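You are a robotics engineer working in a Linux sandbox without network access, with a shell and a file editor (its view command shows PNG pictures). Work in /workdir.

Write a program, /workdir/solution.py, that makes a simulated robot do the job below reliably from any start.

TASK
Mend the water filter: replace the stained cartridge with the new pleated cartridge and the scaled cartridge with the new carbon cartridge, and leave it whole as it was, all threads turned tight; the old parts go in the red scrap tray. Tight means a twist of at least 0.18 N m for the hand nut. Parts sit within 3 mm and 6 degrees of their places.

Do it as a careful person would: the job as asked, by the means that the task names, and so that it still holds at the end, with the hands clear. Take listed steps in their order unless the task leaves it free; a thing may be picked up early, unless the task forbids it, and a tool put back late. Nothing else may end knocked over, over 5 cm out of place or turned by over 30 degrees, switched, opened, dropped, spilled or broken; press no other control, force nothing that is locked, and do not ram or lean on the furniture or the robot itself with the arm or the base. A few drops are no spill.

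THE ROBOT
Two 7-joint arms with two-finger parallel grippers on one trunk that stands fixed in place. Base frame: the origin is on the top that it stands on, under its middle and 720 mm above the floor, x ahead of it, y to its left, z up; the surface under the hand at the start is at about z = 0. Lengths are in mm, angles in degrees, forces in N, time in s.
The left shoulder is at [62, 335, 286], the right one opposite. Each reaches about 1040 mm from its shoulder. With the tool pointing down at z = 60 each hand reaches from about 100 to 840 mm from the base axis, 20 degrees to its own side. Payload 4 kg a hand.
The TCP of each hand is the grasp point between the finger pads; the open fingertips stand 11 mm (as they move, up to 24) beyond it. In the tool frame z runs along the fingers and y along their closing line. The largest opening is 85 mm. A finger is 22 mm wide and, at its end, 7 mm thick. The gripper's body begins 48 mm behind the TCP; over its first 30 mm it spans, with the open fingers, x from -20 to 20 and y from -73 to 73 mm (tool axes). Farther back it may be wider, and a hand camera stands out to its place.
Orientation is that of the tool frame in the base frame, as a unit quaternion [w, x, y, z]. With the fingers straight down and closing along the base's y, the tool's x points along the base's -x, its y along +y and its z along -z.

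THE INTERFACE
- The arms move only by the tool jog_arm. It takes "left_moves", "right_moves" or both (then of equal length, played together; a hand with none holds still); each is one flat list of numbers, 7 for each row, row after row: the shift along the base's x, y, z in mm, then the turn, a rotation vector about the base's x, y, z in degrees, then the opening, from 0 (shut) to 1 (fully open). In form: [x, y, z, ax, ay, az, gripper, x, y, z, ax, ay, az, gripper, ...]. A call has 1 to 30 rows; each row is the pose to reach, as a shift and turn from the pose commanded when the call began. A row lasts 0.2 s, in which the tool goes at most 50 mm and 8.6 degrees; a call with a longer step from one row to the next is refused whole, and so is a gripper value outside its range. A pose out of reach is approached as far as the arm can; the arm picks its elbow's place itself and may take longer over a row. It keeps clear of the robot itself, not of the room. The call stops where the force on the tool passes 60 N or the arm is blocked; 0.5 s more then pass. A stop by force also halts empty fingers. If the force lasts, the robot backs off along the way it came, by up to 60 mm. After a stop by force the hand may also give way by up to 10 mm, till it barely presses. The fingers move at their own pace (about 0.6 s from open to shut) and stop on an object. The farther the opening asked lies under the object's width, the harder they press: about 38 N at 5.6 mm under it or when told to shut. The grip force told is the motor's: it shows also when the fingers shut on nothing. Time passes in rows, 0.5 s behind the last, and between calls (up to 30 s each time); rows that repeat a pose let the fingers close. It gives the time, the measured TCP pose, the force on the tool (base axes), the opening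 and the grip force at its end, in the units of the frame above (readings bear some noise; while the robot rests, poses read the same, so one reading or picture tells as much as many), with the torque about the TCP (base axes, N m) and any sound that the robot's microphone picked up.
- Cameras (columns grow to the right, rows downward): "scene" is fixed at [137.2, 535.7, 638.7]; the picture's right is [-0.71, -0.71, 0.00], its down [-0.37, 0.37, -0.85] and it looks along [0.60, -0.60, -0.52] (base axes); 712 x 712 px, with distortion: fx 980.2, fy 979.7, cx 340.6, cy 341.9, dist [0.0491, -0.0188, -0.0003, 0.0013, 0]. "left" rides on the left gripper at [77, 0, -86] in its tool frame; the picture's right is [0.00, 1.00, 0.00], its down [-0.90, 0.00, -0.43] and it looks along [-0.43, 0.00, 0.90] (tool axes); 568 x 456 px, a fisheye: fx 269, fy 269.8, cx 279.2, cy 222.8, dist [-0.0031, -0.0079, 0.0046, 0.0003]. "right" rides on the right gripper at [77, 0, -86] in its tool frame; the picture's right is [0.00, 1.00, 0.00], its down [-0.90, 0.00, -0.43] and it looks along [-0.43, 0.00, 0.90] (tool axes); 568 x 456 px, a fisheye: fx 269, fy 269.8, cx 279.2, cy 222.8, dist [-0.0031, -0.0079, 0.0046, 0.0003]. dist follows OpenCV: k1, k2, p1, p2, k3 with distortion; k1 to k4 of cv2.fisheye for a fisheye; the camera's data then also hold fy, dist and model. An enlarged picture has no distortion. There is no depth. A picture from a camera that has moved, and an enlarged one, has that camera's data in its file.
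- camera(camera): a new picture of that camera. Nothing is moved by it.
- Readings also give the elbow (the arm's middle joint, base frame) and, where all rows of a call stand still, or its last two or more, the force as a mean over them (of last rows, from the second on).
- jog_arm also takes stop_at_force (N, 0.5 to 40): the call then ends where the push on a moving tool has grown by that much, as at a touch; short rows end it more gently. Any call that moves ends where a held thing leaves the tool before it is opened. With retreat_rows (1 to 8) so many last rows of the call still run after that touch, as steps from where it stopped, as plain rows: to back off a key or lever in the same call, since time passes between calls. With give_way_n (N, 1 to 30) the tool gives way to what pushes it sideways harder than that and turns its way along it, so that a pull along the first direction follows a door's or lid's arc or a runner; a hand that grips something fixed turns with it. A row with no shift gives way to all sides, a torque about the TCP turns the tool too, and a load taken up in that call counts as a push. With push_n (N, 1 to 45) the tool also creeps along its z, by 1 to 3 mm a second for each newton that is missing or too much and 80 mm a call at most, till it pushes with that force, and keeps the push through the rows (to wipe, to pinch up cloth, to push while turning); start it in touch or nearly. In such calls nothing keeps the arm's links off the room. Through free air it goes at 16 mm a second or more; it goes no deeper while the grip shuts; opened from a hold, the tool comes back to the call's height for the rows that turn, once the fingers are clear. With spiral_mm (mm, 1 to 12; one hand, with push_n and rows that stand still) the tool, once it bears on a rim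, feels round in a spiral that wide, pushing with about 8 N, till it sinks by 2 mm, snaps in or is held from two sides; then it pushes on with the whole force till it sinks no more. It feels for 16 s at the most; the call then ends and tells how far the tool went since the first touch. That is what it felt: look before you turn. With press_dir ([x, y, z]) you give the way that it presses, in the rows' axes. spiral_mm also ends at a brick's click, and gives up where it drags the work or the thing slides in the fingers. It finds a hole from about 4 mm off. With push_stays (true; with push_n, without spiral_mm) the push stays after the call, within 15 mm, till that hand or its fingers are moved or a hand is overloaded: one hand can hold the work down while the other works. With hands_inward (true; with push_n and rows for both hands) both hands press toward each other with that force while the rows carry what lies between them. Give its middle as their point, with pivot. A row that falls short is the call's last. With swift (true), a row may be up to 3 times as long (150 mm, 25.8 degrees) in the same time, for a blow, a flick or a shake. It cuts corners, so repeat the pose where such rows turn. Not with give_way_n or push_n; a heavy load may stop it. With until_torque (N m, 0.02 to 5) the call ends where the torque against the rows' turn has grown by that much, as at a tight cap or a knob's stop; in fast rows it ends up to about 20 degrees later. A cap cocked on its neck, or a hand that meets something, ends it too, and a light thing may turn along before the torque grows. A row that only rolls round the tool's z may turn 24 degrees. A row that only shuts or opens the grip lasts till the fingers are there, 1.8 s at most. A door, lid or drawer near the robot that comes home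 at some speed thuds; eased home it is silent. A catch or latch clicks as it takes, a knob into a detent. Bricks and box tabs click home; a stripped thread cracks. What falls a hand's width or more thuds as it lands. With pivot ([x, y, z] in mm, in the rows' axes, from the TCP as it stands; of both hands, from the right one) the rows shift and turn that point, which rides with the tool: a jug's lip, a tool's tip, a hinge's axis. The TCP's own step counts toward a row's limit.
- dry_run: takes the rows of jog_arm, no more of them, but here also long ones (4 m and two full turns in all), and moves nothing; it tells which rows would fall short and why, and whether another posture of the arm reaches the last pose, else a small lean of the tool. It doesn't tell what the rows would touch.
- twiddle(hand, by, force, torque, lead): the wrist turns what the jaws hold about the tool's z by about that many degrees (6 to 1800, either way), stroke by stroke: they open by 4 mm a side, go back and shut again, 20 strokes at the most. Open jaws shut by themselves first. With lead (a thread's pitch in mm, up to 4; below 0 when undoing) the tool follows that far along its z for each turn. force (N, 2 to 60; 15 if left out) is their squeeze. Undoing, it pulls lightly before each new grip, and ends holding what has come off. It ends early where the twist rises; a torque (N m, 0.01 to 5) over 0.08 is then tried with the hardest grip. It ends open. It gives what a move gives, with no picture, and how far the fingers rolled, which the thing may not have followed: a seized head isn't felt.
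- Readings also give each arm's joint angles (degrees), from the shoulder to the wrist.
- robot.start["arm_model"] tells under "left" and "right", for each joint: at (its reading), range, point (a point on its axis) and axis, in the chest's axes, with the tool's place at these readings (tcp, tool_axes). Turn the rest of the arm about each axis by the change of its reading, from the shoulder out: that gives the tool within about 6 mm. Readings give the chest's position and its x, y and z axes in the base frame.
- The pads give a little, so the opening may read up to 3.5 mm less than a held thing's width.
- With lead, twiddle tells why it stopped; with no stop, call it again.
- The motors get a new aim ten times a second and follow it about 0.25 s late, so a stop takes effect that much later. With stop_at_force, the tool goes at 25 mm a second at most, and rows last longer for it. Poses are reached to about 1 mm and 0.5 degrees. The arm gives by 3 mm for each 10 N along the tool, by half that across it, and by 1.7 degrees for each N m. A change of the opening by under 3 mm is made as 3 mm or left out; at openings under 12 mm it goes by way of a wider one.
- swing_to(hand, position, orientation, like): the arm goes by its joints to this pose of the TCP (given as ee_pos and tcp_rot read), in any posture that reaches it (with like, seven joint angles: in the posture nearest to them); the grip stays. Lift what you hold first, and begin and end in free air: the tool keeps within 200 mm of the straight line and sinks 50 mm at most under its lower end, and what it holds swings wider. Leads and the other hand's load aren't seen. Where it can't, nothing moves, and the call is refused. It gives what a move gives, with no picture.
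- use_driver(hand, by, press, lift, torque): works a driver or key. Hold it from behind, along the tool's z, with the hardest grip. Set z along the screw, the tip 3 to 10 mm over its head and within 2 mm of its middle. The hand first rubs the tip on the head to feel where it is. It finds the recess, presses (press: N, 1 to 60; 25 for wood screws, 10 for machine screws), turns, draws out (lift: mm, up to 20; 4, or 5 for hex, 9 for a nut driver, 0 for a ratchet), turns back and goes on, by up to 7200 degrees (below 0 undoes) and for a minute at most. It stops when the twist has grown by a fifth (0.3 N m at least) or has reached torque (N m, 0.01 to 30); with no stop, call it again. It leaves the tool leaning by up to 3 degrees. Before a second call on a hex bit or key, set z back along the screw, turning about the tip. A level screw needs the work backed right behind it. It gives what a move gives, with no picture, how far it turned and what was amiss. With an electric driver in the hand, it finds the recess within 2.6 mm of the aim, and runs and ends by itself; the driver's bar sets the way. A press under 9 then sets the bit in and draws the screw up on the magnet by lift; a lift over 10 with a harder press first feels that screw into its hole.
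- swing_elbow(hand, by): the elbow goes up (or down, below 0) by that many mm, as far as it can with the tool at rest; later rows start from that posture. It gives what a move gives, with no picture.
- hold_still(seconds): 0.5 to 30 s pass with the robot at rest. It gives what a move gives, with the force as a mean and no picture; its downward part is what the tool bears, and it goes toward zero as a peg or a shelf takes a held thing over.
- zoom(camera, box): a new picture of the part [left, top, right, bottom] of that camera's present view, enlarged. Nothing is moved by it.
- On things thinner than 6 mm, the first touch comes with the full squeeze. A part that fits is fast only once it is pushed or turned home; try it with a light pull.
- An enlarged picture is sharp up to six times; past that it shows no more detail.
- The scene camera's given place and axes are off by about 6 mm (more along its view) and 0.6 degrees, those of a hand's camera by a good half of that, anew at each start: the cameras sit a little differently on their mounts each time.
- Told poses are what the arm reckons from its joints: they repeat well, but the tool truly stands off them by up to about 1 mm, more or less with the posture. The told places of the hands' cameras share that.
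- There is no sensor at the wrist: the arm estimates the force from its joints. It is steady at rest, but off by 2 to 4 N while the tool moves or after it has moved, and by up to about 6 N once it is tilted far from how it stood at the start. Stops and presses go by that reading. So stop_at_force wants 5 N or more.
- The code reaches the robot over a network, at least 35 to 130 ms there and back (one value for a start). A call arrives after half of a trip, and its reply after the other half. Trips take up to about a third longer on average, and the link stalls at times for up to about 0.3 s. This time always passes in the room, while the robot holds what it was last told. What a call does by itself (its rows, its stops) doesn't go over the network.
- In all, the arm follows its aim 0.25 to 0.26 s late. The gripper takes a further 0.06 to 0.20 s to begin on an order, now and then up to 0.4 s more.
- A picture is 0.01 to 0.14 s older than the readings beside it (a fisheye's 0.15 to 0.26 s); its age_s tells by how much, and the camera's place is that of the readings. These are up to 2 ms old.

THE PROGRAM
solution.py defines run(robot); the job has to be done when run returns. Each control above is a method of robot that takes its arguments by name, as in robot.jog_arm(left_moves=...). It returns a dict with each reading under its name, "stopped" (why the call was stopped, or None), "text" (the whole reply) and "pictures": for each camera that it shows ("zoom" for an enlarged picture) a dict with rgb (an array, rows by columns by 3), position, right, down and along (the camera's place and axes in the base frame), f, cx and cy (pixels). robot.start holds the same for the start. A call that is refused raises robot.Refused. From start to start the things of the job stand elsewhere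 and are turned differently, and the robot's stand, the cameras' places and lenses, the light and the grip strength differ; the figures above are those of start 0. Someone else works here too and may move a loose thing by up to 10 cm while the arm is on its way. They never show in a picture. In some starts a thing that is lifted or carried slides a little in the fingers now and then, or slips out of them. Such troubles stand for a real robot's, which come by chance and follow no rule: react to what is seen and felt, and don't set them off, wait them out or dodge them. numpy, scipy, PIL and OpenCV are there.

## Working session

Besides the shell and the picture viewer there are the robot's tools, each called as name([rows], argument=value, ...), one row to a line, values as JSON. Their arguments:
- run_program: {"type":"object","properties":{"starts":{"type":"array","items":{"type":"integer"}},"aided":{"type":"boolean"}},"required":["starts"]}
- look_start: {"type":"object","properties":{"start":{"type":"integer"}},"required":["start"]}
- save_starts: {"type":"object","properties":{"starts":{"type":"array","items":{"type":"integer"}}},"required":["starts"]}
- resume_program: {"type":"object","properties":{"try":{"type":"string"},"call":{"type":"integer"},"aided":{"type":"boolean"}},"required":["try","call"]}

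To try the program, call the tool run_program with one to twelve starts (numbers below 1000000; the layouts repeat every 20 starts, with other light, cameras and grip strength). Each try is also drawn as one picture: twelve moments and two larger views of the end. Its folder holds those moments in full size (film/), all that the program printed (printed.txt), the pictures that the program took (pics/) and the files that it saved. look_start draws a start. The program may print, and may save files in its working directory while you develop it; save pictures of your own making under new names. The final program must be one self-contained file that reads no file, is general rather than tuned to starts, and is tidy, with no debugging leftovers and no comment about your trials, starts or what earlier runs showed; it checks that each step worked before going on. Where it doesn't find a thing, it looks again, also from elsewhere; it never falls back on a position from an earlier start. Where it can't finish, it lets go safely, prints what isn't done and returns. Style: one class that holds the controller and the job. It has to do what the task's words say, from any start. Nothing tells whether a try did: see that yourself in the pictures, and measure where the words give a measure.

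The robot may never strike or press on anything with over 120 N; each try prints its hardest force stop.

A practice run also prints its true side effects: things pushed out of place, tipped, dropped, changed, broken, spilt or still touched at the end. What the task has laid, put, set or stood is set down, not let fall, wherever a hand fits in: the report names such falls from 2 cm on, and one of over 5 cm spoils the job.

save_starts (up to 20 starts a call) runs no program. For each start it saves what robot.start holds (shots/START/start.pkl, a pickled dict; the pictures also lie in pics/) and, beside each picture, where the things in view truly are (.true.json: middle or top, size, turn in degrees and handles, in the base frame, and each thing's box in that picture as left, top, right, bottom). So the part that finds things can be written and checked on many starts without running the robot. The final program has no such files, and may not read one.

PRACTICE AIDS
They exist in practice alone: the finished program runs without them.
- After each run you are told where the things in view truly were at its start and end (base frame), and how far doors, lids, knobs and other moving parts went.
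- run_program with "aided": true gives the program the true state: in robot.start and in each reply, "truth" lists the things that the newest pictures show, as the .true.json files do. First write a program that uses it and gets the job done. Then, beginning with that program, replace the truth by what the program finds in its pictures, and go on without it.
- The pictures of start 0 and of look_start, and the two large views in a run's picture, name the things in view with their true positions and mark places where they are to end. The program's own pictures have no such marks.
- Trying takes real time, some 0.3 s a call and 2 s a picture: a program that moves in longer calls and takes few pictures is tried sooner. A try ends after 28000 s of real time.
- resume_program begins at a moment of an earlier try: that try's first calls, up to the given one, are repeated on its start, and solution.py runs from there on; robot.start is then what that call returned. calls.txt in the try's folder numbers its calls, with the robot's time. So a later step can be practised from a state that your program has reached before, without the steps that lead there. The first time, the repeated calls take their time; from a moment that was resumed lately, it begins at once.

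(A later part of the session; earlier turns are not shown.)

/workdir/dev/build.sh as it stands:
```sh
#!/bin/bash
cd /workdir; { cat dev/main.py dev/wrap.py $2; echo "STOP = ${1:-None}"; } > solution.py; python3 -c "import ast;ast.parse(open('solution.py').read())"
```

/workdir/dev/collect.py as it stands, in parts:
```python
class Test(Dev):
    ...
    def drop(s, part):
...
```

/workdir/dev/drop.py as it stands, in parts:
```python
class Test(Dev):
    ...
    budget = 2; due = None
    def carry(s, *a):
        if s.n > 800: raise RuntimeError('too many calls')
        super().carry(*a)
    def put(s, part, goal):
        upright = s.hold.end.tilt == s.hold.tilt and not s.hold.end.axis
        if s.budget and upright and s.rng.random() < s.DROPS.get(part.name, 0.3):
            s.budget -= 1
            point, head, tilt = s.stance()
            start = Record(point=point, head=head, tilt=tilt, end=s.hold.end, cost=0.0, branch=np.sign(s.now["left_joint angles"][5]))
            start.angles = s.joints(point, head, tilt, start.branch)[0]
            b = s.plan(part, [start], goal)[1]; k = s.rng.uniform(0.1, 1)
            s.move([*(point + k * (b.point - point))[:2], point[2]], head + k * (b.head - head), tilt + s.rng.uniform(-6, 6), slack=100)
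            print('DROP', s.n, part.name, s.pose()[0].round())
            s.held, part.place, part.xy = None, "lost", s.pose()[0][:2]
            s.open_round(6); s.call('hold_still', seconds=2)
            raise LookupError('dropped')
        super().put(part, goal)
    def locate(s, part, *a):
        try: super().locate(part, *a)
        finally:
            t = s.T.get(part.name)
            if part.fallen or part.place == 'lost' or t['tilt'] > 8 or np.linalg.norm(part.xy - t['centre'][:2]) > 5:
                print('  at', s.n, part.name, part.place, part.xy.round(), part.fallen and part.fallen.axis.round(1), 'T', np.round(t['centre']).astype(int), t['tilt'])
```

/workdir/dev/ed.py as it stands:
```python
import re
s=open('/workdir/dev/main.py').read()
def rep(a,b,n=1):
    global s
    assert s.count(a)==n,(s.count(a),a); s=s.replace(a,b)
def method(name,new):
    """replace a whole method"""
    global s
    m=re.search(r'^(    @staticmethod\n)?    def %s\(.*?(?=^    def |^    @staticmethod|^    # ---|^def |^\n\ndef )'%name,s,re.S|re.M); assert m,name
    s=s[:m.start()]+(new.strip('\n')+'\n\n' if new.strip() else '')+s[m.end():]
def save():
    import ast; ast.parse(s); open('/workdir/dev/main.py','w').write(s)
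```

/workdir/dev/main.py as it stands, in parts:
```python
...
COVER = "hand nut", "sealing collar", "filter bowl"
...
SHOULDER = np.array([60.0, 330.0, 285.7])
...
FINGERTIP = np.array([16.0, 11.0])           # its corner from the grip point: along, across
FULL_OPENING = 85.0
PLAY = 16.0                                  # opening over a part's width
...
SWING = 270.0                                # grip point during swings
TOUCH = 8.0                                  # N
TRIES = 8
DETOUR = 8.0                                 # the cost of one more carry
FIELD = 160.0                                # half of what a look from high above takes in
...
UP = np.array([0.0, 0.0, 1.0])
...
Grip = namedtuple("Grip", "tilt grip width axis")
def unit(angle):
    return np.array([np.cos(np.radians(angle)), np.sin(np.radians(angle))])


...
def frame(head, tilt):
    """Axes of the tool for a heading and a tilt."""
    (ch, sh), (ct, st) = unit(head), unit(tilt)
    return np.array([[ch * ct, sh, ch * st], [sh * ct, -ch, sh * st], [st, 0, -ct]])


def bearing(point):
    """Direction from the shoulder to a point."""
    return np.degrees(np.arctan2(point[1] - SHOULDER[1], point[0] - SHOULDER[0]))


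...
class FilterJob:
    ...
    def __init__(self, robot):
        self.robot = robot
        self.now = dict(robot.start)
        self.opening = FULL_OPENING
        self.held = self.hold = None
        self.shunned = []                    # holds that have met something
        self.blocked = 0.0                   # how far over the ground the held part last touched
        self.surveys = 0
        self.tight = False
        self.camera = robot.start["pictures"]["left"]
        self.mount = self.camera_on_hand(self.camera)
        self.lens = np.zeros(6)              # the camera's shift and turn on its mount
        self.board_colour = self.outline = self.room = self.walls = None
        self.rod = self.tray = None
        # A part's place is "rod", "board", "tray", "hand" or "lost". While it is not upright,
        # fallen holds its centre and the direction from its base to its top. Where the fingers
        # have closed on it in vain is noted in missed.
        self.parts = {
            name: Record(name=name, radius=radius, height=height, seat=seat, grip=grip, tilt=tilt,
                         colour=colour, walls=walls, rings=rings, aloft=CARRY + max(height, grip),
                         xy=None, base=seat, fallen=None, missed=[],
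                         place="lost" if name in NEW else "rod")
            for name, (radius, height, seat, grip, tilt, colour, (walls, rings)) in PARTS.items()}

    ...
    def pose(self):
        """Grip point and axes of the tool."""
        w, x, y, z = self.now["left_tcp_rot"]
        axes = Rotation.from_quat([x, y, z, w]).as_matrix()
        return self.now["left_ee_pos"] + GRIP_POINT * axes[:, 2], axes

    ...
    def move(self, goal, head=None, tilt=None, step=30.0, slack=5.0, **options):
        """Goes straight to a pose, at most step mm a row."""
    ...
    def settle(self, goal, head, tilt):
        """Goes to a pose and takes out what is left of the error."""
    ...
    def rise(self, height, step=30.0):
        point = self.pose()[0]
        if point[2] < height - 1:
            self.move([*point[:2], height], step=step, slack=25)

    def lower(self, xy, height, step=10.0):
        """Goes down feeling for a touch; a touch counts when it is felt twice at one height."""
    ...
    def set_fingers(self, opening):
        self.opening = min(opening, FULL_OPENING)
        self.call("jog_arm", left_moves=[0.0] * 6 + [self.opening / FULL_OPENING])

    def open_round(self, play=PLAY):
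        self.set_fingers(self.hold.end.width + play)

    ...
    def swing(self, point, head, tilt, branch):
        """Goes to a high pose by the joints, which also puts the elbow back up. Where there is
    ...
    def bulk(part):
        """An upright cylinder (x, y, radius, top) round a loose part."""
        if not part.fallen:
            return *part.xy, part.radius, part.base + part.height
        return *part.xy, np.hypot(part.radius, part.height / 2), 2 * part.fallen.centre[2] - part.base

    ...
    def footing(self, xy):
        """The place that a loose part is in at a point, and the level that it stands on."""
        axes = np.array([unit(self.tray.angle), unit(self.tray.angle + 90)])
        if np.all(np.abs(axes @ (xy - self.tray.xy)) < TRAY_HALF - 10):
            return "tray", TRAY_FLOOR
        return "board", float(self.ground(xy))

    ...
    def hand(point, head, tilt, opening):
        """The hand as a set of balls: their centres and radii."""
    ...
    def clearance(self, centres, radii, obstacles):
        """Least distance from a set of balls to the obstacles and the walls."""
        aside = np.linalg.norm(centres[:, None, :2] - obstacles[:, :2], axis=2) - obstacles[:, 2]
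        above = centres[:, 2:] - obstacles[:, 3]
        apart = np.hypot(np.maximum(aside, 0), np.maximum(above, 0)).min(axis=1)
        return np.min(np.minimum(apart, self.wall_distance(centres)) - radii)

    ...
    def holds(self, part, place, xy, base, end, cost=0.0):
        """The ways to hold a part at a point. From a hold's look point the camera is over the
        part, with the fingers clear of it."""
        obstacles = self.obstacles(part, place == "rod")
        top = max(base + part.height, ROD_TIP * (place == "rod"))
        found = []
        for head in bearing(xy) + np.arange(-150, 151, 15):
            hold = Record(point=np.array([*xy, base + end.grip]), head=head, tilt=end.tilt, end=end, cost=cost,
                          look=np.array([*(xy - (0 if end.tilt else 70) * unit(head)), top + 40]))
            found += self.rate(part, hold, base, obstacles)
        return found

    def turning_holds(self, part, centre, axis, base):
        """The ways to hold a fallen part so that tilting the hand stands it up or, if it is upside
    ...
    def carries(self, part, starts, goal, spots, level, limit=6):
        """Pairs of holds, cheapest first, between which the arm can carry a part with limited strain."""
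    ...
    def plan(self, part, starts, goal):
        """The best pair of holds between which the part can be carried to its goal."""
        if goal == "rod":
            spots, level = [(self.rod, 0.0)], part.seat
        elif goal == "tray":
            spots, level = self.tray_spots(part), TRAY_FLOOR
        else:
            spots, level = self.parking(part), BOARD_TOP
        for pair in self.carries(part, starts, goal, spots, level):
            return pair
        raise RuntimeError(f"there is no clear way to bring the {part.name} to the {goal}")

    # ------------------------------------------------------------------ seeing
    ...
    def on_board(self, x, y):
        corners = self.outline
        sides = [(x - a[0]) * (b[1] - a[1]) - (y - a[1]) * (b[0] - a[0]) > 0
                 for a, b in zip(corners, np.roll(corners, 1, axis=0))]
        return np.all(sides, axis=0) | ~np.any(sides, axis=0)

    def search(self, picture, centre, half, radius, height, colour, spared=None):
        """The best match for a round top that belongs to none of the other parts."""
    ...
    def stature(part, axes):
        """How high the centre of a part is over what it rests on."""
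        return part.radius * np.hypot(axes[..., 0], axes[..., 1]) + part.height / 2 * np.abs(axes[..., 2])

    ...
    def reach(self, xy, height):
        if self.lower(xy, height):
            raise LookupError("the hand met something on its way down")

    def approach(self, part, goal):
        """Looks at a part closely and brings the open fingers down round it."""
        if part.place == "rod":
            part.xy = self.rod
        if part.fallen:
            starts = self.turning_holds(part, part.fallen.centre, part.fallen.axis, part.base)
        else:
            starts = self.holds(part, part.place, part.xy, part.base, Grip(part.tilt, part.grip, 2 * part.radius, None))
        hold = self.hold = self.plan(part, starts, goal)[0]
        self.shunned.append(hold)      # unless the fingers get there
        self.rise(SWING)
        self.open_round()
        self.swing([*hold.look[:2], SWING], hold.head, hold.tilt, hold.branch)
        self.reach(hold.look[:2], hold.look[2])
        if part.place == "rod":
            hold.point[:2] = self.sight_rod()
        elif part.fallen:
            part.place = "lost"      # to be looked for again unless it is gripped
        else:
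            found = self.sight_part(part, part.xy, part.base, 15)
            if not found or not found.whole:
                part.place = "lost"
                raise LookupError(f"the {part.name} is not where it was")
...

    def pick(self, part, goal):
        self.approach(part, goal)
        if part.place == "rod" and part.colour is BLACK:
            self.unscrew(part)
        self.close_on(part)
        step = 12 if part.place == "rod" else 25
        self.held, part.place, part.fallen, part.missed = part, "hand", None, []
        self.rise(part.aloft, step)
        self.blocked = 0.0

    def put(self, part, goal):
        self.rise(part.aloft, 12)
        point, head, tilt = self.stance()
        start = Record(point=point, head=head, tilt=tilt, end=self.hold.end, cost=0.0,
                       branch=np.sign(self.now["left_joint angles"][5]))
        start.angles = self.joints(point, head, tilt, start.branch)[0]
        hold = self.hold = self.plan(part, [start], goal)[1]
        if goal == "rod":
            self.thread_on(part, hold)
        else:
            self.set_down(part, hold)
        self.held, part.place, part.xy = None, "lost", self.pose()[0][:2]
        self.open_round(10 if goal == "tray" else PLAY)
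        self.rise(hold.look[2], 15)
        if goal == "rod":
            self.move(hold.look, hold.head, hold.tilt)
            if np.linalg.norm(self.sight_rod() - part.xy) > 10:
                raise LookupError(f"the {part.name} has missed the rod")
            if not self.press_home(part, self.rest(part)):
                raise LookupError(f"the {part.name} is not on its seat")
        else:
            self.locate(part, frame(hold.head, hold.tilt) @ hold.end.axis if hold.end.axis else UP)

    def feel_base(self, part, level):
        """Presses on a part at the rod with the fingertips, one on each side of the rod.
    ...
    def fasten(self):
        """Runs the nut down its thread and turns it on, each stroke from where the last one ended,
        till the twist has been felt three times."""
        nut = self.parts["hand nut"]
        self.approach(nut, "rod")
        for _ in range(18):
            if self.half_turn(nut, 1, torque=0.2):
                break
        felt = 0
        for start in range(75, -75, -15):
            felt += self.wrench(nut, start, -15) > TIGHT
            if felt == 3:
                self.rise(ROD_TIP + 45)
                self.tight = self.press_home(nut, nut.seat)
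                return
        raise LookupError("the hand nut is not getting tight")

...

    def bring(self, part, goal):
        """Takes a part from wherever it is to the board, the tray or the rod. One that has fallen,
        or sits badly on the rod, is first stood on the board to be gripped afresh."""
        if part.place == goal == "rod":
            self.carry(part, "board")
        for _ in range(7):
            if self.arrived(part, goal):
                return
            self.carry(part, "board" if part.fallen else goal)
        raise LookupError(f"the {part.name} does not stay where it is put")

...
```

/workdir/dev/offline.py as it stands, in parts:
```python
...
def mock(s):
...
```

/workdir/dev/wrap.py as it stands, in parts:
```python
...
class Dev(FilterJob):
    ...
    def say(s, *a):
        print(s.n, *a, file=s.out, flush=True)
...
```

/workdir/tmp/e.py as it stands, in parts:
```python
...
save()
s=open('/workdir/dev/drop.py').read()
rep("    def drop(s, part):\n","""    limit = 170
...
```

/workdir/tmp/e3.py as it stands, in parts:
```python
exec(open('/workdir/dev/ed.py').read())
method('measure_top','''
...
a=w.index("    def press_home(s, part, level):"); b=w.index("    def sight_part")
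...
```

run_program(starts=[60,62,72,75,66,67,68,70], aided=true)

```text
start 60: the program ran to its end; ended at 314 s after 93 calls; force stops 0; side effects: none; picture: runs/027_start60/film.png
truly, at the start (base frame, mm): new pleated cartridge middle [500.0, 25.0, 32.0], turned -177.0 degrees; new carbon cartridge middle [431.0, 6.0, 32.0], turned 45.0 degrees; filter bowl middle [640.0, 15.0, 85.0], turned -180.0 degrees; sealing collar middle [640.0, 15.0, 142.0], turned 180.0 degrees; hand nut middle [640.0, 15.0, 160.0], turned -180.0 degrees; stained cartridge middle [640.0, 15.0, 62.0], turned -180.0 degrees; scaled cartridge middle [640.0, 15.0, 109.0], turned -180.0 degrees; red scrap tray top [830.0, 15.0, 12.0], turned -180.0 degrees; water filter leaflet middle [655.0, -328.0, 133.0], turned 180.0 degrees; blue work board middle [640.0, -35.0, 4.0], turned -180.0 degrees; water filter foot middle [640.0, 15.0, 90.0], turned -180.0 degrees
truly, at the end (base frame, mm): new pleated cartridge middle [500.0, 25.0, 32.0], turned -177.0 degrees; new carbon cartridge middle [431.0, 6.0, 32.0], turned 45.0 degrees; filter bowl middle [640.0, 15.0, 85.0], turned -180.0 degrees; sealing collar middle [639.0, 15.0, 143.0], turned -180.0 degrees; hand nut middle [569.0, -26.0, 18.0], turned -159.0 degrees; stained cartridge middle [640.0, 15.0, 62.0], turned -180.0 degrees; scaled cartridge middle [640.0, 15.0, 109.0], turned -180.0 degrees; red scrap tray top [830.0, 15.0, 12.0], turned -180.0 degrees; water filter foot middle [640.0, 15.0, 90.0], turned -180.0 degrees; blue work board middle [640.0, -35.0, 4.0], turned -180.0 degrees; water filter leaflet middle [655.0, -328.0, 133.0], turned 180.0 degrees; red scrap tray middle [830.0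, 15.0, 23.0], turned -180.0 degrees
DROP 83 hand nut [571. -24. 212.]
Trying again: dropped.
Giving up: there is no clear way to bring the hand nut to the board.
Not done: the stained cartridge is not in the tray; the scaled cartridge is not in the tray; the new pleated cartridge is not in its place; the new carbon cartridge is not in its place; the hand nut is not in its place; the hand nut is not tight on its seat.
calls 93 clock 313.7 real 527 twists [-0.03] presses []

start 62: the program ran to its end; ended at 876 s after 376 calls; force stops 0; side effects: none; picture: runs/027_start62/film.png
truly, at the start (base frame, mm): new pleated cartridge middle [401.0, -42.0, 32.0], turned 95.0 degrees; new carbon cartridge middle [337.0, -24.0, 32.0], turned -149.0 degrees; filter bowl middle [640.0, 15.0, 85.0], turned -180.0 degrees; sealing collar middle [640.0, 15.0, 142.0], turned 180.0 degrees; hand nut middle [640.0, 15.0, 160.0], turned -180.0 degrees; stained cartridge middle [640.0, 15.0, 62.0], turned -180.0 degrees; scaled cartridge middle [640.0, 15.0, 109.0], turned 180.0 degrees; red scrap tray top [830.0, 15.0, 12.0], turned -180.0 degrees; water filter leaflet middle [640.0, -327.0, 133.0], turned 180.0 degrees; blue work board middle [640.0, -35.0, 4.0], turned -180.0 degrees; water filter foot middle [640.0, 15.0, 90.0], turned -180.0 degrees
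truly, at the end (base frame, mm): new pleated cartridge middle [640.0, 15.0, 62.0], turned 130.0 degrees; new carbon cartridge middle [641.0, 14.0, 109.0], turned -155.0 degrees; filter bowl middle [641.0, 15.0, 85.0], turned -136.0 degrees; sealing collar middle [641.0, 15.0, 143.0], turned 166.0 degrees; hand nut middle [474.0, -217.0, 18.0], turned -176.0 degrees; stained cartridge middle [801.0, 14.0, 36.0], turned -129.0 degrees; scaled cartridge middle [864.0, 10.0, 36.0], turned 157.0 degrees; red scrap tray top [830.0, 15.0, 12.0], turned -180.0 degrees; water filter foot middle [640.0, 15.0, 90.0], turned -180.0 degrees; blue work board middle [640.0, -35.0, 4.0], turned 180.0 degrees; red scrap tray middle [830.0, 15.0, 23.0], turned -180.0 degrees; water filter leaflet middle [640.0, -327.0, 133.0], turned -180.0 degrees
DROP 85 hand nut [ 475. -107.  213.]
Trying again: dropped.
  at 95 hand nut board [ 475. -218.] None T [ 474 -217   18] 9
DROP 128 filter bowl [510.  60. 301.]
Trying again: dropped.
  at 138 filter bowl board [457.   0.] [-0.7 -0.7 -0. ] T [455   0  36] 90
Trying again: the new pleated cartridge is not where it was.
Giving up: there is no clear way to bring the hand nut to the rod.
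Not done: the hand nut is not in its place; the hand nut is not tight on its seat.
calls 376 clock 875.7 real 1256 twists [-0.04] presses [0.7, 0.4, 1.4, 0.8]

start 72: the program ran to its end; ended at 489 s after 164 calls; force stops 0; side effects: none; picture: runs/027_start72/film.png
truly, at the start (base frame, mm): new pleated cartridge middle [324.0, -47.0, 32.0], turned -64.0 degrees; new carbon cartridge middle [418.0, -4.0, 32.0], turned -147.0 degrees; filter bowl middle [540.0, 15.0, 85.0], turned -180.0 degrees; sealing collar middle [540.0, 15.0, 142.0], turned 180.0 degrees; hand nut middle [540.0, 15.0, 160.0], turned -180.0 degrees; stained cartridge middle [540.0, 15.0, 62.0], turned -180.0 degrees; scaled cartridge middle [540.0, 15.0, 109.0], turned 180.0 degrees; red scrap tray top [730.0, 15.0, 12.0], turned -180.0 degrees; water filter foot middle [540.0, 15.0, 90.0], turned -180.0 degrees; water filter leaflet middle [547.0, -333.0, 133.0], turned 179.0 degrees; blue work board middle [540.0, -35.0, 4.0], turned -180.0 degrees
truly, at the end (base frame, mm): new pleated cartridge middle [324.0, -47.0, 32.0], turned -64.0 degrees; new carbon cartridge middle [416.0, -3.0, 32.0], turned -142.0 degrees; filter bowl middle [540.0, 15.0, 85.0], turned -180.0 degrees; sealing collar middle [539.0, 16.0, 143.0], turned -180.0 degrees; hand nut middle [461.0, 0.0, 27.0], turned 2.0 degrees; stained cartridge middle [540.0, 15.0, 62.0], turned -180.0 degrees; scaled cartridge middle [540.0, 15.0, 109.0], turned -180.0 degrees; red scrap tray top [730.0, 15.0, 12.0], turned -180.0 degrees; water filter foot middle [540.0, 15.0, 90.0], turned -180.0 degrees; blue work board middle [540.0, -35.0, 4.0], turned -180.0 degrees; red scrap tray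 middle [730.0, 15.0, 23.0], turned -180.0 degrees; water filter leaflet middle [547.0, -333.0, 133.0], turned 179.0 degrees
DROP 75 hand nut [488. -42. 211.]
Trying again: dropped.
DROP 98 hand nut [476. -60. 212.]
Trying again: dropped.
  at 164 hand nut board [462.  -0.] [-0.1 -1.  -0.1] T [461   0  27] 95
Giving up: there is no clear way to bring the hand nut to the board.
Not done: the stained cartridge is not in the tray; the scaled cartridge is not in the tray; the new pleated cartridge is not in its place; the new carbon cartridge is not in its place; the hand nut is not in its place; the hand nut is not tight on its seat.
calls 164 clock 489.3 real 731 twists [-0.02] presses []

start 75: the program ran to its end; ended at 480 s after 171 calls; force stops 0; side effects: wf old carbon was dropped, not set down; picture: runs/027_start75/film.png
truly, at the start (base frame, mm): new pleated cartridge middle [367.0, -192.0, 32.0], turned -170.0 degrees; new carbon cartridge middle [284.0, -96.0, 32.0], turned -123.0 degrees; filter bowl middle [285.0, 40.0, 85.0], turned -90.0 degrees; sealing collar middle [285.0, 40.0, 142.0], turned -90.0 degrees; hand nut middle [285.0, 40.0, 160.0], turned -90.0 degrees; stained cartridge middle [285.0, 40.0, 62.0], turned -90.0 degrees; scaled cartridge middle [285.0, 40.0, 109.0], turned -90.0 degrees; red scrap tray top [285.0, 230.0, 12.0], turned -90.0 degrees; water filter leaflet middle [627.0, 40.0, 133.0], turned -90.0 degrees; red scrap tray middle [285.0, 230.0, 23.0], turned -90.0 degrees; water filter foot middle [285.0, 40.0, 90.0], turned -90.0 degrees; blue work board middle [335.0, 40.0, 4.0], turned -90.0 degrees
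truly, at the end (base frame, mm): new pleated cartridge middle [367.0, -192.0, 31.0], turned -170.0 degrees; new carbon cartridge middle [284.0, -96.0, 31.0], turned -123.0 degrees; filter bowl middle [240.0, -218.0, 63.0], turned -80.0 degrees; sealing collar middle [421.0, 126.0, 15.0], turned -51.0 degrees; hand nut middle [398.0, -39.0, 18.0], turned -54.0 degrees; stained cartridge middle [286.0, 39.0, 62.0], turned -90.0 degrees; scaled cartridge middle [302.0, 225.0, 32.0], turned -19.0 degrees; red scrap tray top [285.0, 230.0, 12.0], turned -90.0 degrees; red scrap tray middle [285.0, 230.0, 23.0], turned -90.0 degrees; water filter foot middle [285.0, 40.0, 90.0], turned -90.0 degrees; blue work board middle [335.0, 40.0, 4.0], turned -90.0 degrees; purple towel middle [259.0, 590.0, 13.0], its own corners [[326.0, 419.0, 7.0], [392.0, 682.0, 3.0], [161.0, 758.0, 5.0], [125.0, 502.0, 3.0]], 53% lying open; water filter leaflet middle [627.0, 40.0, 133.0], turned -90.0 degrees
DROP 81 hand nut [399. -39. 211.]
Trying again: dropped.
DROP 158 scaled cartridge [287. 170. 239.]
Trying again: dropped.
  at 171 scaled cartridge tray [303. 225.] [-0.3 -0.9  0. ] T [302 225  32] 90
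Giving up: there is no clear way to bring the stained cartridge to the tray.
Not done: the stained cartridge is not in the tray; the new pleated cartridge is not in its place; the new carbon cartridge is not in its place; the hand nut is not in its place; the sealing collar is not in its place; the filter bowl is not in its place; the hand nut is not tight on its seat.
calls 171 clock 479.7 real 736 twists [-0.04] presses []

start 66: the program ran to its end; ended at 1598 s after 666 calls; force stops 0; side effects: none; picture: runs/027_start66/film.png
truly, at the start (base frame, mm): new pleated cartridge middle [500.0, 25.0, 32.0], turned -177.0 degrees; new carbon cartridge middle [403.0, -20.0, 32.0], turned 164.0 degrees; filter bowl middle [640.0, 15.0, 85.0], turned -180.0 degrees; sealing collar middle [640.0, 15.0, 142.0], turned 180.0 degrees; hand nut middle [640.0, 15.0, 160.0], turned -180.0 degrees; stained cartridge middle [640.0, 15.0, 62.0], turned -180.0 degrees; scaled cartridge middle [640.0, 15.0, 109.0], turned -180.0 degrees; red scrap tray top [830.0, 15.0, 12.0], turned -180.0 degrees; water filter foot middle [640.0, 15.0, 90.0], turned -180.0 degrees; blue work board middle [640.0, -35.0, 4.0], turned -180.0 degrees
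truly, at the end (base frame, mm): new pleated cartridge middle [641.0, 15.0, 62.0], turned 147.0 degrees; new carbon cartridge middle [642.0, 15.0, 109.0], turned 151.0 degrees; filter bowl middle [642.0, 15.0, 84.0], turned -140.0 degrees; sealing collar middle [642.0, 15.0, 142.0], turned 116.0 degrees; hand nut middle [641.0, 15.0, 160.0], turned -170.0 degrees; stained cartridge middle [802.0, 24.0, 35.0], turned -133.0 degrees; scaled cartridge middle [855.0, 17.0, 35.0], turned 157.0 degrees; red scrap tray top [830.0, 15.0, 12.0], turned 180.0 degrees; water filter foot middle [641.0, 15.0, 90.0], turned 179.0 degrees; red scrap tray middle [830.0, 15.0, 23.0], turned 180.0 degrees; blue work board middle [640.0, -35.0, 4.0], turned 180.0 degrees
DROP 83 hand nut [570. -27. 211.]
Trying again: dropped.
  at 93 hand nut board [ 447. -129.] [-0. -0. -1.] T [ 447 -130   18] 180
Trying again: the hand nut has slipped out of the fingers.
  at 109 hand nut board [ 448. -130.] [-0. -0. -1.] T [ 449 -131   18] 180
  at 134 hand nut board [ 429. -119.] [-0.8 -0.6  0. ] T [ 429 -119   26] 90
Trying again: the new pleated cartridge is not where it was.
DROP 356 filter bowl [566.  42. 300.]
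Trying again: dropped.
  at 366 filter bowl board [462.  57.] [ 1.  -0.3  0.1] T [459  57  36] 90
  at 389 filter bowl board [388.  82.] [-1.  -0.1 -0. ] T [388  82  36] 90
Trying again: the filter bowl has slipped out of the fingers.
  at 409 filter bowl board [388.  76.] [-1.  -0.2  0. ] T [387  76  36] 90
Trying again: the filter bowl has slipped out of the fingers.
  at 433 filter bowl board [366.  71.] [-1.  -0.2 -0. ] T [365  71  36] 90
The filter is mended.
calls 666 clock 1597.7 real 2221 twists [0.0, 0.25, 0.38, 0.48, 0.37] presses [-0.7, -0.5, -0.1, -0.5, -0.1, -0.7]

start 67: the program ran to its end; ended at 1412 s after 606 calls; force stops 0; side effects: none; picture: runs/027_start67/film.png
truly, at the start (base frame, mm): new pleated cartridge middle [500.0, 25.0, 32.0], turned -177.0 degrees; new carbon cartridge middle [411.0, -17.0, 32.0], turned 11.0 degrees; filter bowl middle [640.0, 15.0, 85.0], turned -180.0 degrees; sealing collar middle [640.0, 15.0, 142.0], turned 180.0 degrees; hand nut middle [640.0, 15.0, 160.0], turned -180.0 degrees; stained cartridge middle [640.0, 15.0, 62.0], turned -180.0 degrees; scaled cartridge middle [640.0, 15.0, 109.0], turned -180.0 degrees; red scrap tray top [830.0, 15.0, 12.0], turned -180.0 degrees; water filter foot middle [640.0, 15.0, 90.0], turned -180.0 degrees; blue work board middle [640.0, -35.0, 4.0], turned -180.0 degrees
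truly, at the end (base frame, mm): new pleated cartridge middle [641.0, 15.0, 62.0], turned -150.0 degrees; new carbon cartridge middle [641.0, 15.0, 109.0], turned -112.0 degrees; filter bowl middle [641.0, 15.0, 84.0], turned 164.0 degrees; sealing collar middle [641.0, 15.0, 142.0], turned -135.0 degrees; hand nut middle [641.0, 15.0, 160.0], turned 124.0 degrees; stained cartridge middle [803.0, 13.0, 35.0], turned -130.0 degrees; scaled cartridge middle [859.0, 17.0, 35.0], turned 158.0 degrees; red scrap tray top [830.0, 15.0, 12.0], turned 180.0 degrees; water filter foot middle [641.0, 15.0, 90.0], turned 180.0 degrees; red scrap tray middle [830.0, 15.0, 23.0], turned 180.0 degrees; blue work board middle [640.0, -35.0, 4.0], turned 180.0 degrees
Trying again: the new pleated cartridge is not where it was.
DROP 254 new carbon cartridge [453. -11. 239.]
Trying again: dropped.
  at 267 new carbon cartridge board [ 374. -135.] [0.2 1.  0.1] T [ 374 -134   29] 90
DROP 366 sealing collar [609.  41. 212.]
Trying again: dropped.
  at 375 sealing collar board [549.  76.] [-0. -0. -1.] T [549  75  16] 180
  at 406 sealing collar board [461.  90.] [0.7 0.7 0. ] T [460  89  27] 90
The filter is mended.
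calls 606 clock 1412.2 real 1974 twists [-0.06, 0.29, 0.19, 0.37, 0.48] presses [0.1, -0.2, -0.0, -0.2, 0.6, -0.2]

start 68: the program ran to its end; ended at 1078 s after 456 calls; force stops 0; side effects: none; picture: runs/027_start68/film.png
truly, at the start (base frame, mm): new pleated cartridge middle [499.0, 9.0, 32.0], turned 162.0 degrees; new carbon cartridge middle [419.0, -33.0, 32.0], turned 22.0 degrees; filter bowl middle [640.0, 15.0, 85.0], turned -180.0 degrees; sealing collar middle [640.0, 15.0, 142.0], turned 180.0 degrees; hand nut middle [640.0, 15.0, 160.0], turned -180.0 degrees; stained cartridge middle [640.0, 15.0, 62.0], turned -180.0 degrees; scaled cartridge middle [640.0, 15.0, 109.0], turned 180.0 degrees; red scrap tray top [830.0, 15.0, 12.0], turned -180.0 degrees; water filter leaflet middle [640.0, -327.0, 133.0], turned 180.0 degrees
truly, at the end (base frame, mm): new pleated cartridge middle [640.0, 14.0, 62.0], turned 154.0 degrees; new carbon cartridge middle [640.0, 15.0, 109.0], turned 23.0 degrees; filter bowl middle [640.0, 14.0, 84.0], turned 179.0 degrees; sealing collar middle [640.0, 15.0, 142.0], turned 177.0 degrees; hand nut middle [640.0, 15.0, 160.0], turned 136.0 degrees; stained cartridge middle [799.0, 14.0, 36.0], turned -130.0 degrees; scaled cartridge middle [856.0, 16.0, 36.0], turned 157.0 degrees; red scrap tray top [830.0, 15.0, 12.0], turned 180.0 degrees; water filter foot middle [640.0, 15.0, 90.0], turned 180.0 degrees; red scrap tray middle [830.0, 15.0, 23.0], turned 180.0 degrees; blue work board middle [640.0, -35.0, 4.0], turned 180.0 degrees
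DROP 87 hand nut [530.  93. 212.]
Trying again: dropped.
DROP 107 sealing collar [492. -95. 212.]
Trying again: dropped.
The filter is mended.
calls 456 clock 1077.6 real 1545 twists [-0.03, 0.27, 0.37, 0.39] presses [-0.4, -0.5, -0.4, -0.5, 0.1, -0.7]

start 70: the program ran to its end; ended at 1636 s after 725 calls; force stops 0; side effects: none; picture: runs/027_start70/film.png
truly, at the start (base frame, mm): new pleated cartridge middle [271.0, -235.0, 32.0], turned 83.0 degrees; new carbon cartridge middle [354.0, -183.0, 32.0], turned 105.0 degrees; filter bowl middle [285.0, 40.0, 85.0], turned -90.0 degrees; sealing collar middle [285.0, 40.0, 142.0], turned -90.0 degrees; hand nut middle [285.0, 40.0, 160.0], turned -90.0 degrees; stained cartridge middle [285.0, 40.0, 62.0], turned -90.0 degrees; scaled cartridge middle [285.0, 40.0, 109.0], turned -90.0 degrees; red scrap tray top [285.0, 230.0, 12.0], turned -90.0 degrees; red scrap tray middle [285.0, 230.0, 23.0], turned -90.0 degrees; water filter foot middle [285.0, 40.0, 90.0], turned -90.0 degrees; blue work board middle [335.0, 40.0, 4.0], turned -90.0 degrees; water filter leaflet middle [627.0, 40.0, 133.0], turned -90.0 degrees
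truly, at the end (base frame, mm): new pleated cartridge middle [285.0, 41.0, 62.0], turned 70.0 degrees; new carbon cartridge middle [285.0, 41.0, 109.0], turned 85.0 degrees; filter bowl middle [285.0, 41.0, 84.0], turned -92.0 degrees; sealing collar middle [284.0, 40.0, 142.0], turned -85.0 degrees; hand nut middle [285.0, 40.0, 160.0], turned 10.0 degrees; stained cartridge middle [281.0, 211.0, 36.0], turned -99.0 degrees; scaled cartridge middle [291.0, 265.0, 36.0], turned 44.0 degrees; red scrap tray top [283.0, 237.0, 12.0], turned -93.0 degrees; red scrap tray middle [283.0, 237.0, 23.0], turned -93.0 degrees; water filter foot middle [285.0, 40.0, 90.0], turned -90.0 degrees; blue work board middle [335.0, 40.0, 4.0], turned -90.0 degrees; purple towel middle [259.0, 590.0, 13.0], its own corners [[326.0, 419.0, 7.0], [392.0, 682.0, 3.0], [161.0, 758.0, 5.0], [125.0, 502.0, 3.0]], 53% lying open
DROP 88 hand nut [317.  10. 212.]
Trying again: dropped.
  at 98 hand nut board [372. -30.] [-0. -0. -1.] T [372 -30  18] 180
  at 126 hand nut board [412. -60.] [0.9 0.4 0. ] T [411 -60  26] 90
DROP 222 scaled cartridge [285.  78. 239.]
Trying again: dropped.
  at 253 scaled cartridge board [303. 142.] [ 1.  -0.1  0. ] T [303 142  29] 90
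  at 282 scaled cartridge board [407. 247.] [-0.5  0.9  0. ] T [406 247  29] 90
Trying again: the new carbon cartridge has slipped out of the fingers.
Trying again: the sealing collar is not on its seat.
The filter is mended.
calls 725 clock 1636.2 real 2253 twists [-0.02, 0.18, 0.23, 0.39, 0.54, 0.32] presses [0.4, 0.4, 0.1, 4.5, 0.5, 0.9, 0.1]
```

```bash
cd /workdir; for d in runs/02[0-7]_*; do grep -H -E "left the tool|slipped|leaves the tool|no longer|has left" $d/log.txt 2>/dev/null | head -5; done | cut -c1-150 | head -5; echo; for d in runs/02[2-7]_*; do n=$(grep -c "slipped out" $d/printed.txt); [ "$n" -gt 0 ] && echo -n "$(basename $d):$n "; done; echo; ls -d runs/02[2-7]_* | wc -l; python3 - <<'E'
import glob,re
for d in sorted(glob.glob('/workdir/runs/02[2-7]_*')):
    if 'slipped out' not in open(d+'/printed.txt').read(): continue
    L=open(d+'/log.txt').read().split('\n'); task=None
    for i,l in enumerate(L):
        if '=====' in l: task=l.split('=====')[1]
        if 'RECOVER' in l:
            prev=[x for x in L[max(0,i-5):i] if ' jog_arm' in x]
            m=prev and re.search(r'op ([\d.]+)',prev[-1])
            if m and float(m[1])<28:
                p=[re.search(r'\d+/\d+ (\[.*?\])',x)[1] for x in prev[-2:]]
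                loc=[x for x in L[i:i+200] if 'LOCATED' in x][:1]
                print(d[-11:],task,p,loc and re.sub(r'.*T\[','T[',loc[0]))
E
```

```text
runs/021_start21/log.txt:292    jog_arm  t771/1033 [ 556.1 -155.4  279.2] h-89 t40.0 F [-2.2, 0.4, 0.0] Mz -0.11 op 39.6 J [ 28  39  -3  67 -38  57  7
runs/021_start25/log.txt:250    jog_arm  t689/879 [421.6 245.6 220.7] h-73 t39.8 F [-1.4, -0.3, 0.3] Mz -0.05 op 0.0 J [-18  15   2 122 131 -58 -54] s
runs/021_start27/log.txt:299    jog_arm  t767/995 [ 437.6 -114.2  148. ] h-35 t-0.0 F [-0.2, -1.1, -2.1] Mz 0.0 op 0.0 J [ 48  44  -2  69   1  67 -16]
runs/021_start30/log.txt:280    jog_arm  t748/945 [434.1  95.6 194.4] h-62 t0.4 F [0.3, -1.5, -1.3] Mz 0.05 op 0.0 J [31 24 -1 97  0 59 30] stopped in
runs/021_start35/log.txt:185    jog_arm  t569/765 [ 367.2 -191.4  226.9] h-105 t39.9 F [-0.4, -0.1, -1.6] Mz 0.04 op 0.0 J [ 43  32   1  92 129 -48 -8

022_start5:2 023_start5:2 024_start41:1 024_start43:1 025_start42:1 025_start45:1 025_start49:1 025_start55:1 026_start65:2 026_start73:1 027_start66:3 027_start70:1 
40
/022_start5  ('hand nut', 'board') ['[ 409.4 -126.5   27.4]', '[ 409.2 -126.7  211. ]'] T[407.0, -128.0] z[8.0, 28.0] tilt0 yaw-76.0
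/022_start5  ('hand nut', 'board') ['[405.9 141.1 210.8]', '[406.2 141.  104.5]'] T[386.0, 71.0] z[8.0, 28.0] tilt0 yaw-64.0
/023_start5  ('new pleated cartridge', 'board') ['[ 375.3 -189.1  226.2]', '[ 375.9 -189.2  125. ]'] T[374.0, -191.0] z[8.0, 55.0] tilt180 yaw132.0
/023_start5  ('sealing collar', 'board') ['[406.2 141.5 212. ]', '[405.6 140.6 103.6]'] T[403.0, 128.0] z[6.0, 50.0] tilt90 yaw166.0
024_start41  ('hand nut', 'rod') ['[ 436.8 -113.8   27.1]', '[ 437.1 -113.   159.1]'] T[438.0, -113.0] z[8.0, 28.0] tilt0 yaw-167.0
024_start43  ('sealing collar', 'board') ['[420.9 126.1 211.9]', '[421.5 126.   38.8]'] T[422.0, 125.0] z[8.0, 23.0] tilt0 yaw-88.0
025_start42  ('filter bowl', 'board') ['[640.5  14.  279.1]', '[527.4  51.2 278.8]'] []
025_start45  ('filter bowl', 'board') ['[ 211.8 -174.4  279. ]', '[ 211.3 -178.   138.8]'] []
025_start49  ('filter bowl', 'board') ['[211.1 -99.1 278.1]', '[210.9 -99.  184.1]'] []
025_start55  ('hand nut', 'board') ['[406.5 -68.9 210.5]', '[406.4 -69.4 125.9]'] T[406.0, -68.0] z[8.0, 28.0] tilt0 yaw-64.0
026_start65  ('new carbon cartridge', 'rod') ['[ 275.7 -264.4   43.4]', '[ 275.9 -265.1  146.8]'] T[276.0, -263.0] z[8.0, 55.0] tilt0 yaw-112.0
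026_start65  ('new carbon cartridge', 'rod') ['[ 275.6 -264.3  238.5]', '[311.7 -29.7 239.3]'] T[305.0, -67.0] z[8.0, 55.0] tilt0 yaw-123.0
026_start73  ('sealing collar', 'rod') ['[ 361.3 -116.   211.9]', '[475.8 -23.6 211.8]'] T[453.0, -95.0] z[8.0, 23.0] tilt0 yaw-65.0
027_start66  ('hand nut', 'board') ['[ 442.8 -129.    27.4]', '[ 443.  -129.1  212.2]'] T[449.0, -131.0] z[8.0, 28.0] tilt180 yaw20.0
027_start66  ('filter bowl', 'rod') ['[355.9  77.7  42.7]', '[356.4  78.6 301. ]'] T[387.0, 76.0] z[-3.0, 76.0] tilt90 yaw101.0
027_start66  ('filter bowl', 'rod') ['[355.9  69.   42.9]', '[356.   69.5 177.9]'] T[365.0, 71.0] z[-3.0, 75.0] tilt90 yaw104.0
027_start70  ('new carbon cartridge', 'rod') ['[ 352.9 -184.5   43.6]', '[ 352.5 -184.2  141.3]'] T[353.0, -185.0] z[8.0, 55.0] tilt0 yaw107.0
```

```bash
cd /workdir; cat > tmp/e4.py <<'E'
exec(open('/workdir/dev/ed.py').read())
rep('''        # fallen holds its centre and the direction from its base to its top. Where the fingers
        # have closed on it in vain is noted in missed.''','''        # fallen holds its centre and the direction from its base to its top. It counts as laid
        # unless it has left the hand by a mishap. Where the fingers have closed on it in vain
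        # is noted in missed.''')
rep("xy=None, base=seat, fallen=None, missed=[],","xy=None, base=seat, fallen=None, laid=True, missed=[],")
rep('''                          look=np.array([*(xy - (0 if end.tilt else 70) * unit(head)), top + 40]))''',
    '''                          look=np.array([*(xy - back * unit(head)), top + 40]))''')
rep('''        found = []
        for head in bearing(xy) + np.arange(-150, 151, 15):''','''        back, found = 70 * (1 - abs(end.tilt) / 40).clip(0), []
        for head in bearing(xy) + np.arange(-150, 151, 15):''')
rep("70 * (1 - abs(end.tilt) / 40).clip(0), []","70 * max(0, 1 - abs(end.tilt) / 40), []")
rep('''        """The best pair of holds between which the part can be carried to its goal."""''',
    '''        """The best pair of holds between which the part can be carried to its goal, or two Nones."""''')
rep('''        for pair in self.carries(part, starts, goal, spots, level):
            return pair
        raise RuntimeError(f"there is no clear way to bring the {part.name} to the {goal}")
''','''        return next(self.carries(part, starts, goal, spots, level), (None, None))

    def first_hold(self, part, goal):
        """How best to take a part that is to go to a goal, or None. On its way to the board
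        it may be held at other tilts than its own."""
        if part.fallen:
            return self.plan(part, self.turning_holds(part, part.fallen.centre, part.fallen.axis, part.base), goal)[0]
        if part.place == "rod":
            part.xy = self.rod
        starts = []
        for tilt in (0, 20, 40) if goal == "board" and part.place != "rod" else (part.tilt,):
            odd = tilt != part.tilt
            end = Grip(tilt, part.grip + 2 * odd, 2 * part.radius, None)
            starts += self.holds(part, part.place, part.xy, part.base, end, 3 * odd)
        return self.plan(part, starts, goal)[0]

    def dragging_holds(self, part):
        """The ways to put the shut fingertips on a part and draw it toward more room or nearer by."""
        obstacles, height = self.obstacles(part), self.bulk(part)[3] - part.base
        for angle in range(0, 360, 30):
            shift = DRAG * np.array([*unit(angle), 0])
            stops = [*part.xy, part.base + part.radius] + np.outer([0.3, 0.6, 1], shift)
            cost = sum(400 / max(self.clearance(stop[None], part.radius - 10, obstacles), 1) for stop in stops)
            cost += abs(np.linalg.norm(stops[-1, :2] - SHOULDER[:2]) - 480) / 10
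            for tilt in range(-40, 41, 20):
                end = Grip(tilt, height + FINGERTIP @ unit(abs(tilt)), -PLAY, None)
                for hold in self.holds(part, part.place, part.xy - part.radius / 2 * unit(angle), part.base, end, cost):
                    if self.clearance(*self.hand(hold.point + shift, hold.head, tilt, 0), obstacles) > 1:
                        yield Record(**vars(hold), shift=shift)
''')
rep('''TRIES = 8
''','''DRAG = 40.0                                  # how far a part is drawn to make it fit for gripping
TRIES = 8
''')
rep('''    def approach(self, part, goal):
        """Looks at a part closely and brings the open fingers down round it."""
        if part.place == "rod":
            part.xy = self.rod
        if part.fallen:
            starts = self.turning_holds(part, part.fallen.centre, part.fallen.axis, part.base)
        else:
            starts = self.holds(part, part.place, part.xy, part.base, Grip(part.tilt, part.grip, 2 * part.radius, None))
        hold = self.hold = self.plan(part, starts, goal)[0]
        self.shunned.append(hold)      # unless the fingers get there
        self.rise(SWING)
        self.open_round()
        self.swing([*hold.look[:2], SWING], hold.head, hold.tilt, hold.branch)
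        self.reach(hold.look[:2], hold.look[2])
''','''    def hover(self, part, hold):
        """Brings the hand to the look point of a hold, with the fingers set for it."""
        if not hold:
            raise RuntimeError(f"there is no clear way to the {part.name}")
        self.hold = hold
        self.shunned.append(hold)      # unless the fingers get there
        self.rise(SWING)
        self.open_round()
        self.swing([*hold.look[:2], SWING], hold.head, hold.tilt, hold.branch)
        self.reach(hold.look[:2], hold.look[2])

    def drag(self, part):
        """Draws a part that cannot be gripped where it is a little way along, and finds it again."""
        hold = min(self.dragging_holds(part), key=lambda hold: hold.cost, default=None)
        self.hover(part, hold)
        part.place = "lost"
        self.settle(np.array([*hold.point[:2], hold.point[2] + 15]), hold.head, hold.tilt)
        self.lower(hold.point[:2], hold.point[2] - 8, step=2.5)
        self.move(self.pose()[0] + hold.shift, step=3, stop_at_force=25)
        self.shunned.pop()
        self.rise(hold.look[2], 15)
        self.set_fingers(FULL_OPENING)
        self.locate(part)

    def approach(self, part, hold):
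        """Looks at a part closely and brings the open fingers down round it."""
        self.hover(part, hold)
''')
rep('''    def pick(self, part, goal):
        self.approach(part, goal)''','''    def pick(self, part, hold):
        self.approach(part, hold)''')
rep('''        self.held, part.place, part.fallen, part.missed = part, "hand", None, []''',
    '''        self.held, part.place, part.fallen, part.laid, part.missed = part, "hand", None, False, []''')
rep('''        hold = self.hold = self.plan(part, [start], goal)[1]
''','''        hold = self.plan(part, [start], goal)[1]
        if not hold:
            raise RuntimeError(f"there is no clear way to bring the {part.name} to the {goal}")
        self.hold = hold
''')
rep('''            self.locate(part, frame(hold.head, hold.tilt) @ hold.end.axis if hold.end.axis else UP)
''','''            self.locate(part, frame(hold.head, hold.tilt) @ hold.end.axis if hold.end.axis else UP)
        part.laid = not part.fallen
''')
rep('''        self.approach(nut, "rod")''','''        self.approach(nut, self.first_hold(nut, "rod"))''')
method('arrived','')
method('carry','''
    def advance(self, part, goal):
        """Gets a part one step nearer to its goal. One that has fallen, sits badly on the rod
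        or stands awkwardly is first stood on the board to be gripped afresh."""
        afresh = part.fallen or part.place == goal == "rod" or goal == "board"
        for target in ["board"] if afresh else [goal, "board"]:
            hold = self.first_hold(part, target)
            if hold:
                self.pick(part, hold)
                return self.put(part, target)
        if part.place == "rod":
            raise RuntimeError(f"there is no clear way to take off the {part.name}")
        return self.drag(part)
''')
method('bring','''
    def bring(self, part, goal):
        """Takes a part from wherever it is to the board, the tray or the rod."""
        for _ in range(10):
            if part.place == goal and part.laid and not part.fallen:
                return
            self.advance(part, goal)
        if part.place != goal or (goal == "rod" and not part.laid):
            raise RuntimeError(f"the {part.name} does not stay where it is put")
''')
save()
d=open('/workdir/dev/drop.py').read()
d=d.replace("def carry(s, *a):","def advance(s, *a):").replace("super().carry(*a)","super().advance(*a)").replace("s.n > 800","s.n > 1000")
d+='''    def drag(s, part):
        print('  DRAG', s.n, part.name, part.xy.round()); s.say('DRAG', part.name); super().drag(part); print('    to', part.xy.round(), part.fallen and part.fallen.axis.round(1))
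'''
open('/workdir/dev/drop.py','w').write(d)
E
python3 tmp/e4.py
cat > tmp/t_crowd.py <<'E'
import sys; sys.path.insert(0,'/workdir/dev')
from offline import *
import collections
rng=np.random.default_rng(int(sys.argv[1])); res=collections.Counter()
for it in range(int(sys.argv[2])):
    s=int(rng.integers(20)); j=mock(s)
    name=str(rng.choice(['hand nut','sealing collar','hand nut','sealing collar','scaled cartridge','filter bowl'])); p=j.parts[name]
    if name in('scaled cartridge','filter bowl'):
        for n in COVER: j.parts[n].place='lost'
    k=rng.random(); ax=UP if k<0.4 else -UP if k<0.6 else np.r_[unit(rng.uniform(0,360)),0]
    while True:
        xy=j.rod+rng.uniform(70,200)*unit(rng.uniform(0,360))
        ends=[xy+e*ax[:2]*max(0,p.height/2-p.radius) for e in(-1,1)]
        if j.on_board(*xy) and all(np.linalg.norm(e-o[:2])>o[2]+p.radius for o in j.obstacles(p) for e in ends): break
    p.xy=xy; p.place,p.base=j.footing(xy); p.fallen=None if k<0.4 else Record(centre=np.r_[xy,p.base+j.stature(p,ax)],axis=ax)
    out=[]; t=time.time(); ok=False
    for n in range(6):
        if j.first_hold(p,'board'): ok=True; break
        h=min(j.dragging_holds(p),key=lambda h:h.cost,default=None)
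        if not h: out.append('NODRAG'); break
        p.xy=p.xy+h.shift[:2]*0.8; out.append('%s t%d'%(p.xy.round(),h.tilt))
        if p.fallen: p.fallen.centre[:2]=p.xy
    res[n if ok else 'fail']+=1
    if not ok or n>1: print(s,name,p.place,xy.round(),ax.round(1),out,'%.0fs'%(time.time()-t),flush=True)
print(res)
E
(OMP_NUM_THREADS=1 timeout 560 python3 tmp/t_crowd.py 1 80 > tmp/ch1.txt 2>&1 &) ; OMP_NUM_THREADS=1 timeout 560 python3 tmp/t_crowd.py 2 80; sleep 15; cat tmp/ch1.txt
```

```text
1 hand nut board [744.  23.] [-0.1 -1.   0. ] ['[728.  50.] t40', '[728.  82.] t40'] 2s
8 sealing collar board [719. -26.] [-0. -0. -1.] ['NODRAG'] 0s
Counter({0: 69, 1: 9, 2: 1, 'fail': 1})
Counter({0: 74, 1: 6})
```

```bash
cd /workdir; cp dev/drop.py dev/dropdrag.py; python3 - <<'E'
d=open('/workdir/dev/dropdrag.py').read()
d=d.replace("        super().advance(*a)","        if s.due is a[0] and a[0].place != 'rod':\n            s.due = None; return s.drag(a[0])\n        super().advance(*a)").replace("s.budget -= 1","s.budget -= 1; s.due = part")
open('/workdir/dev/dropdrag.py','w').write(d)
E
dev/build.sh None dev/dropdrag.py
```

```text
(no output)
```

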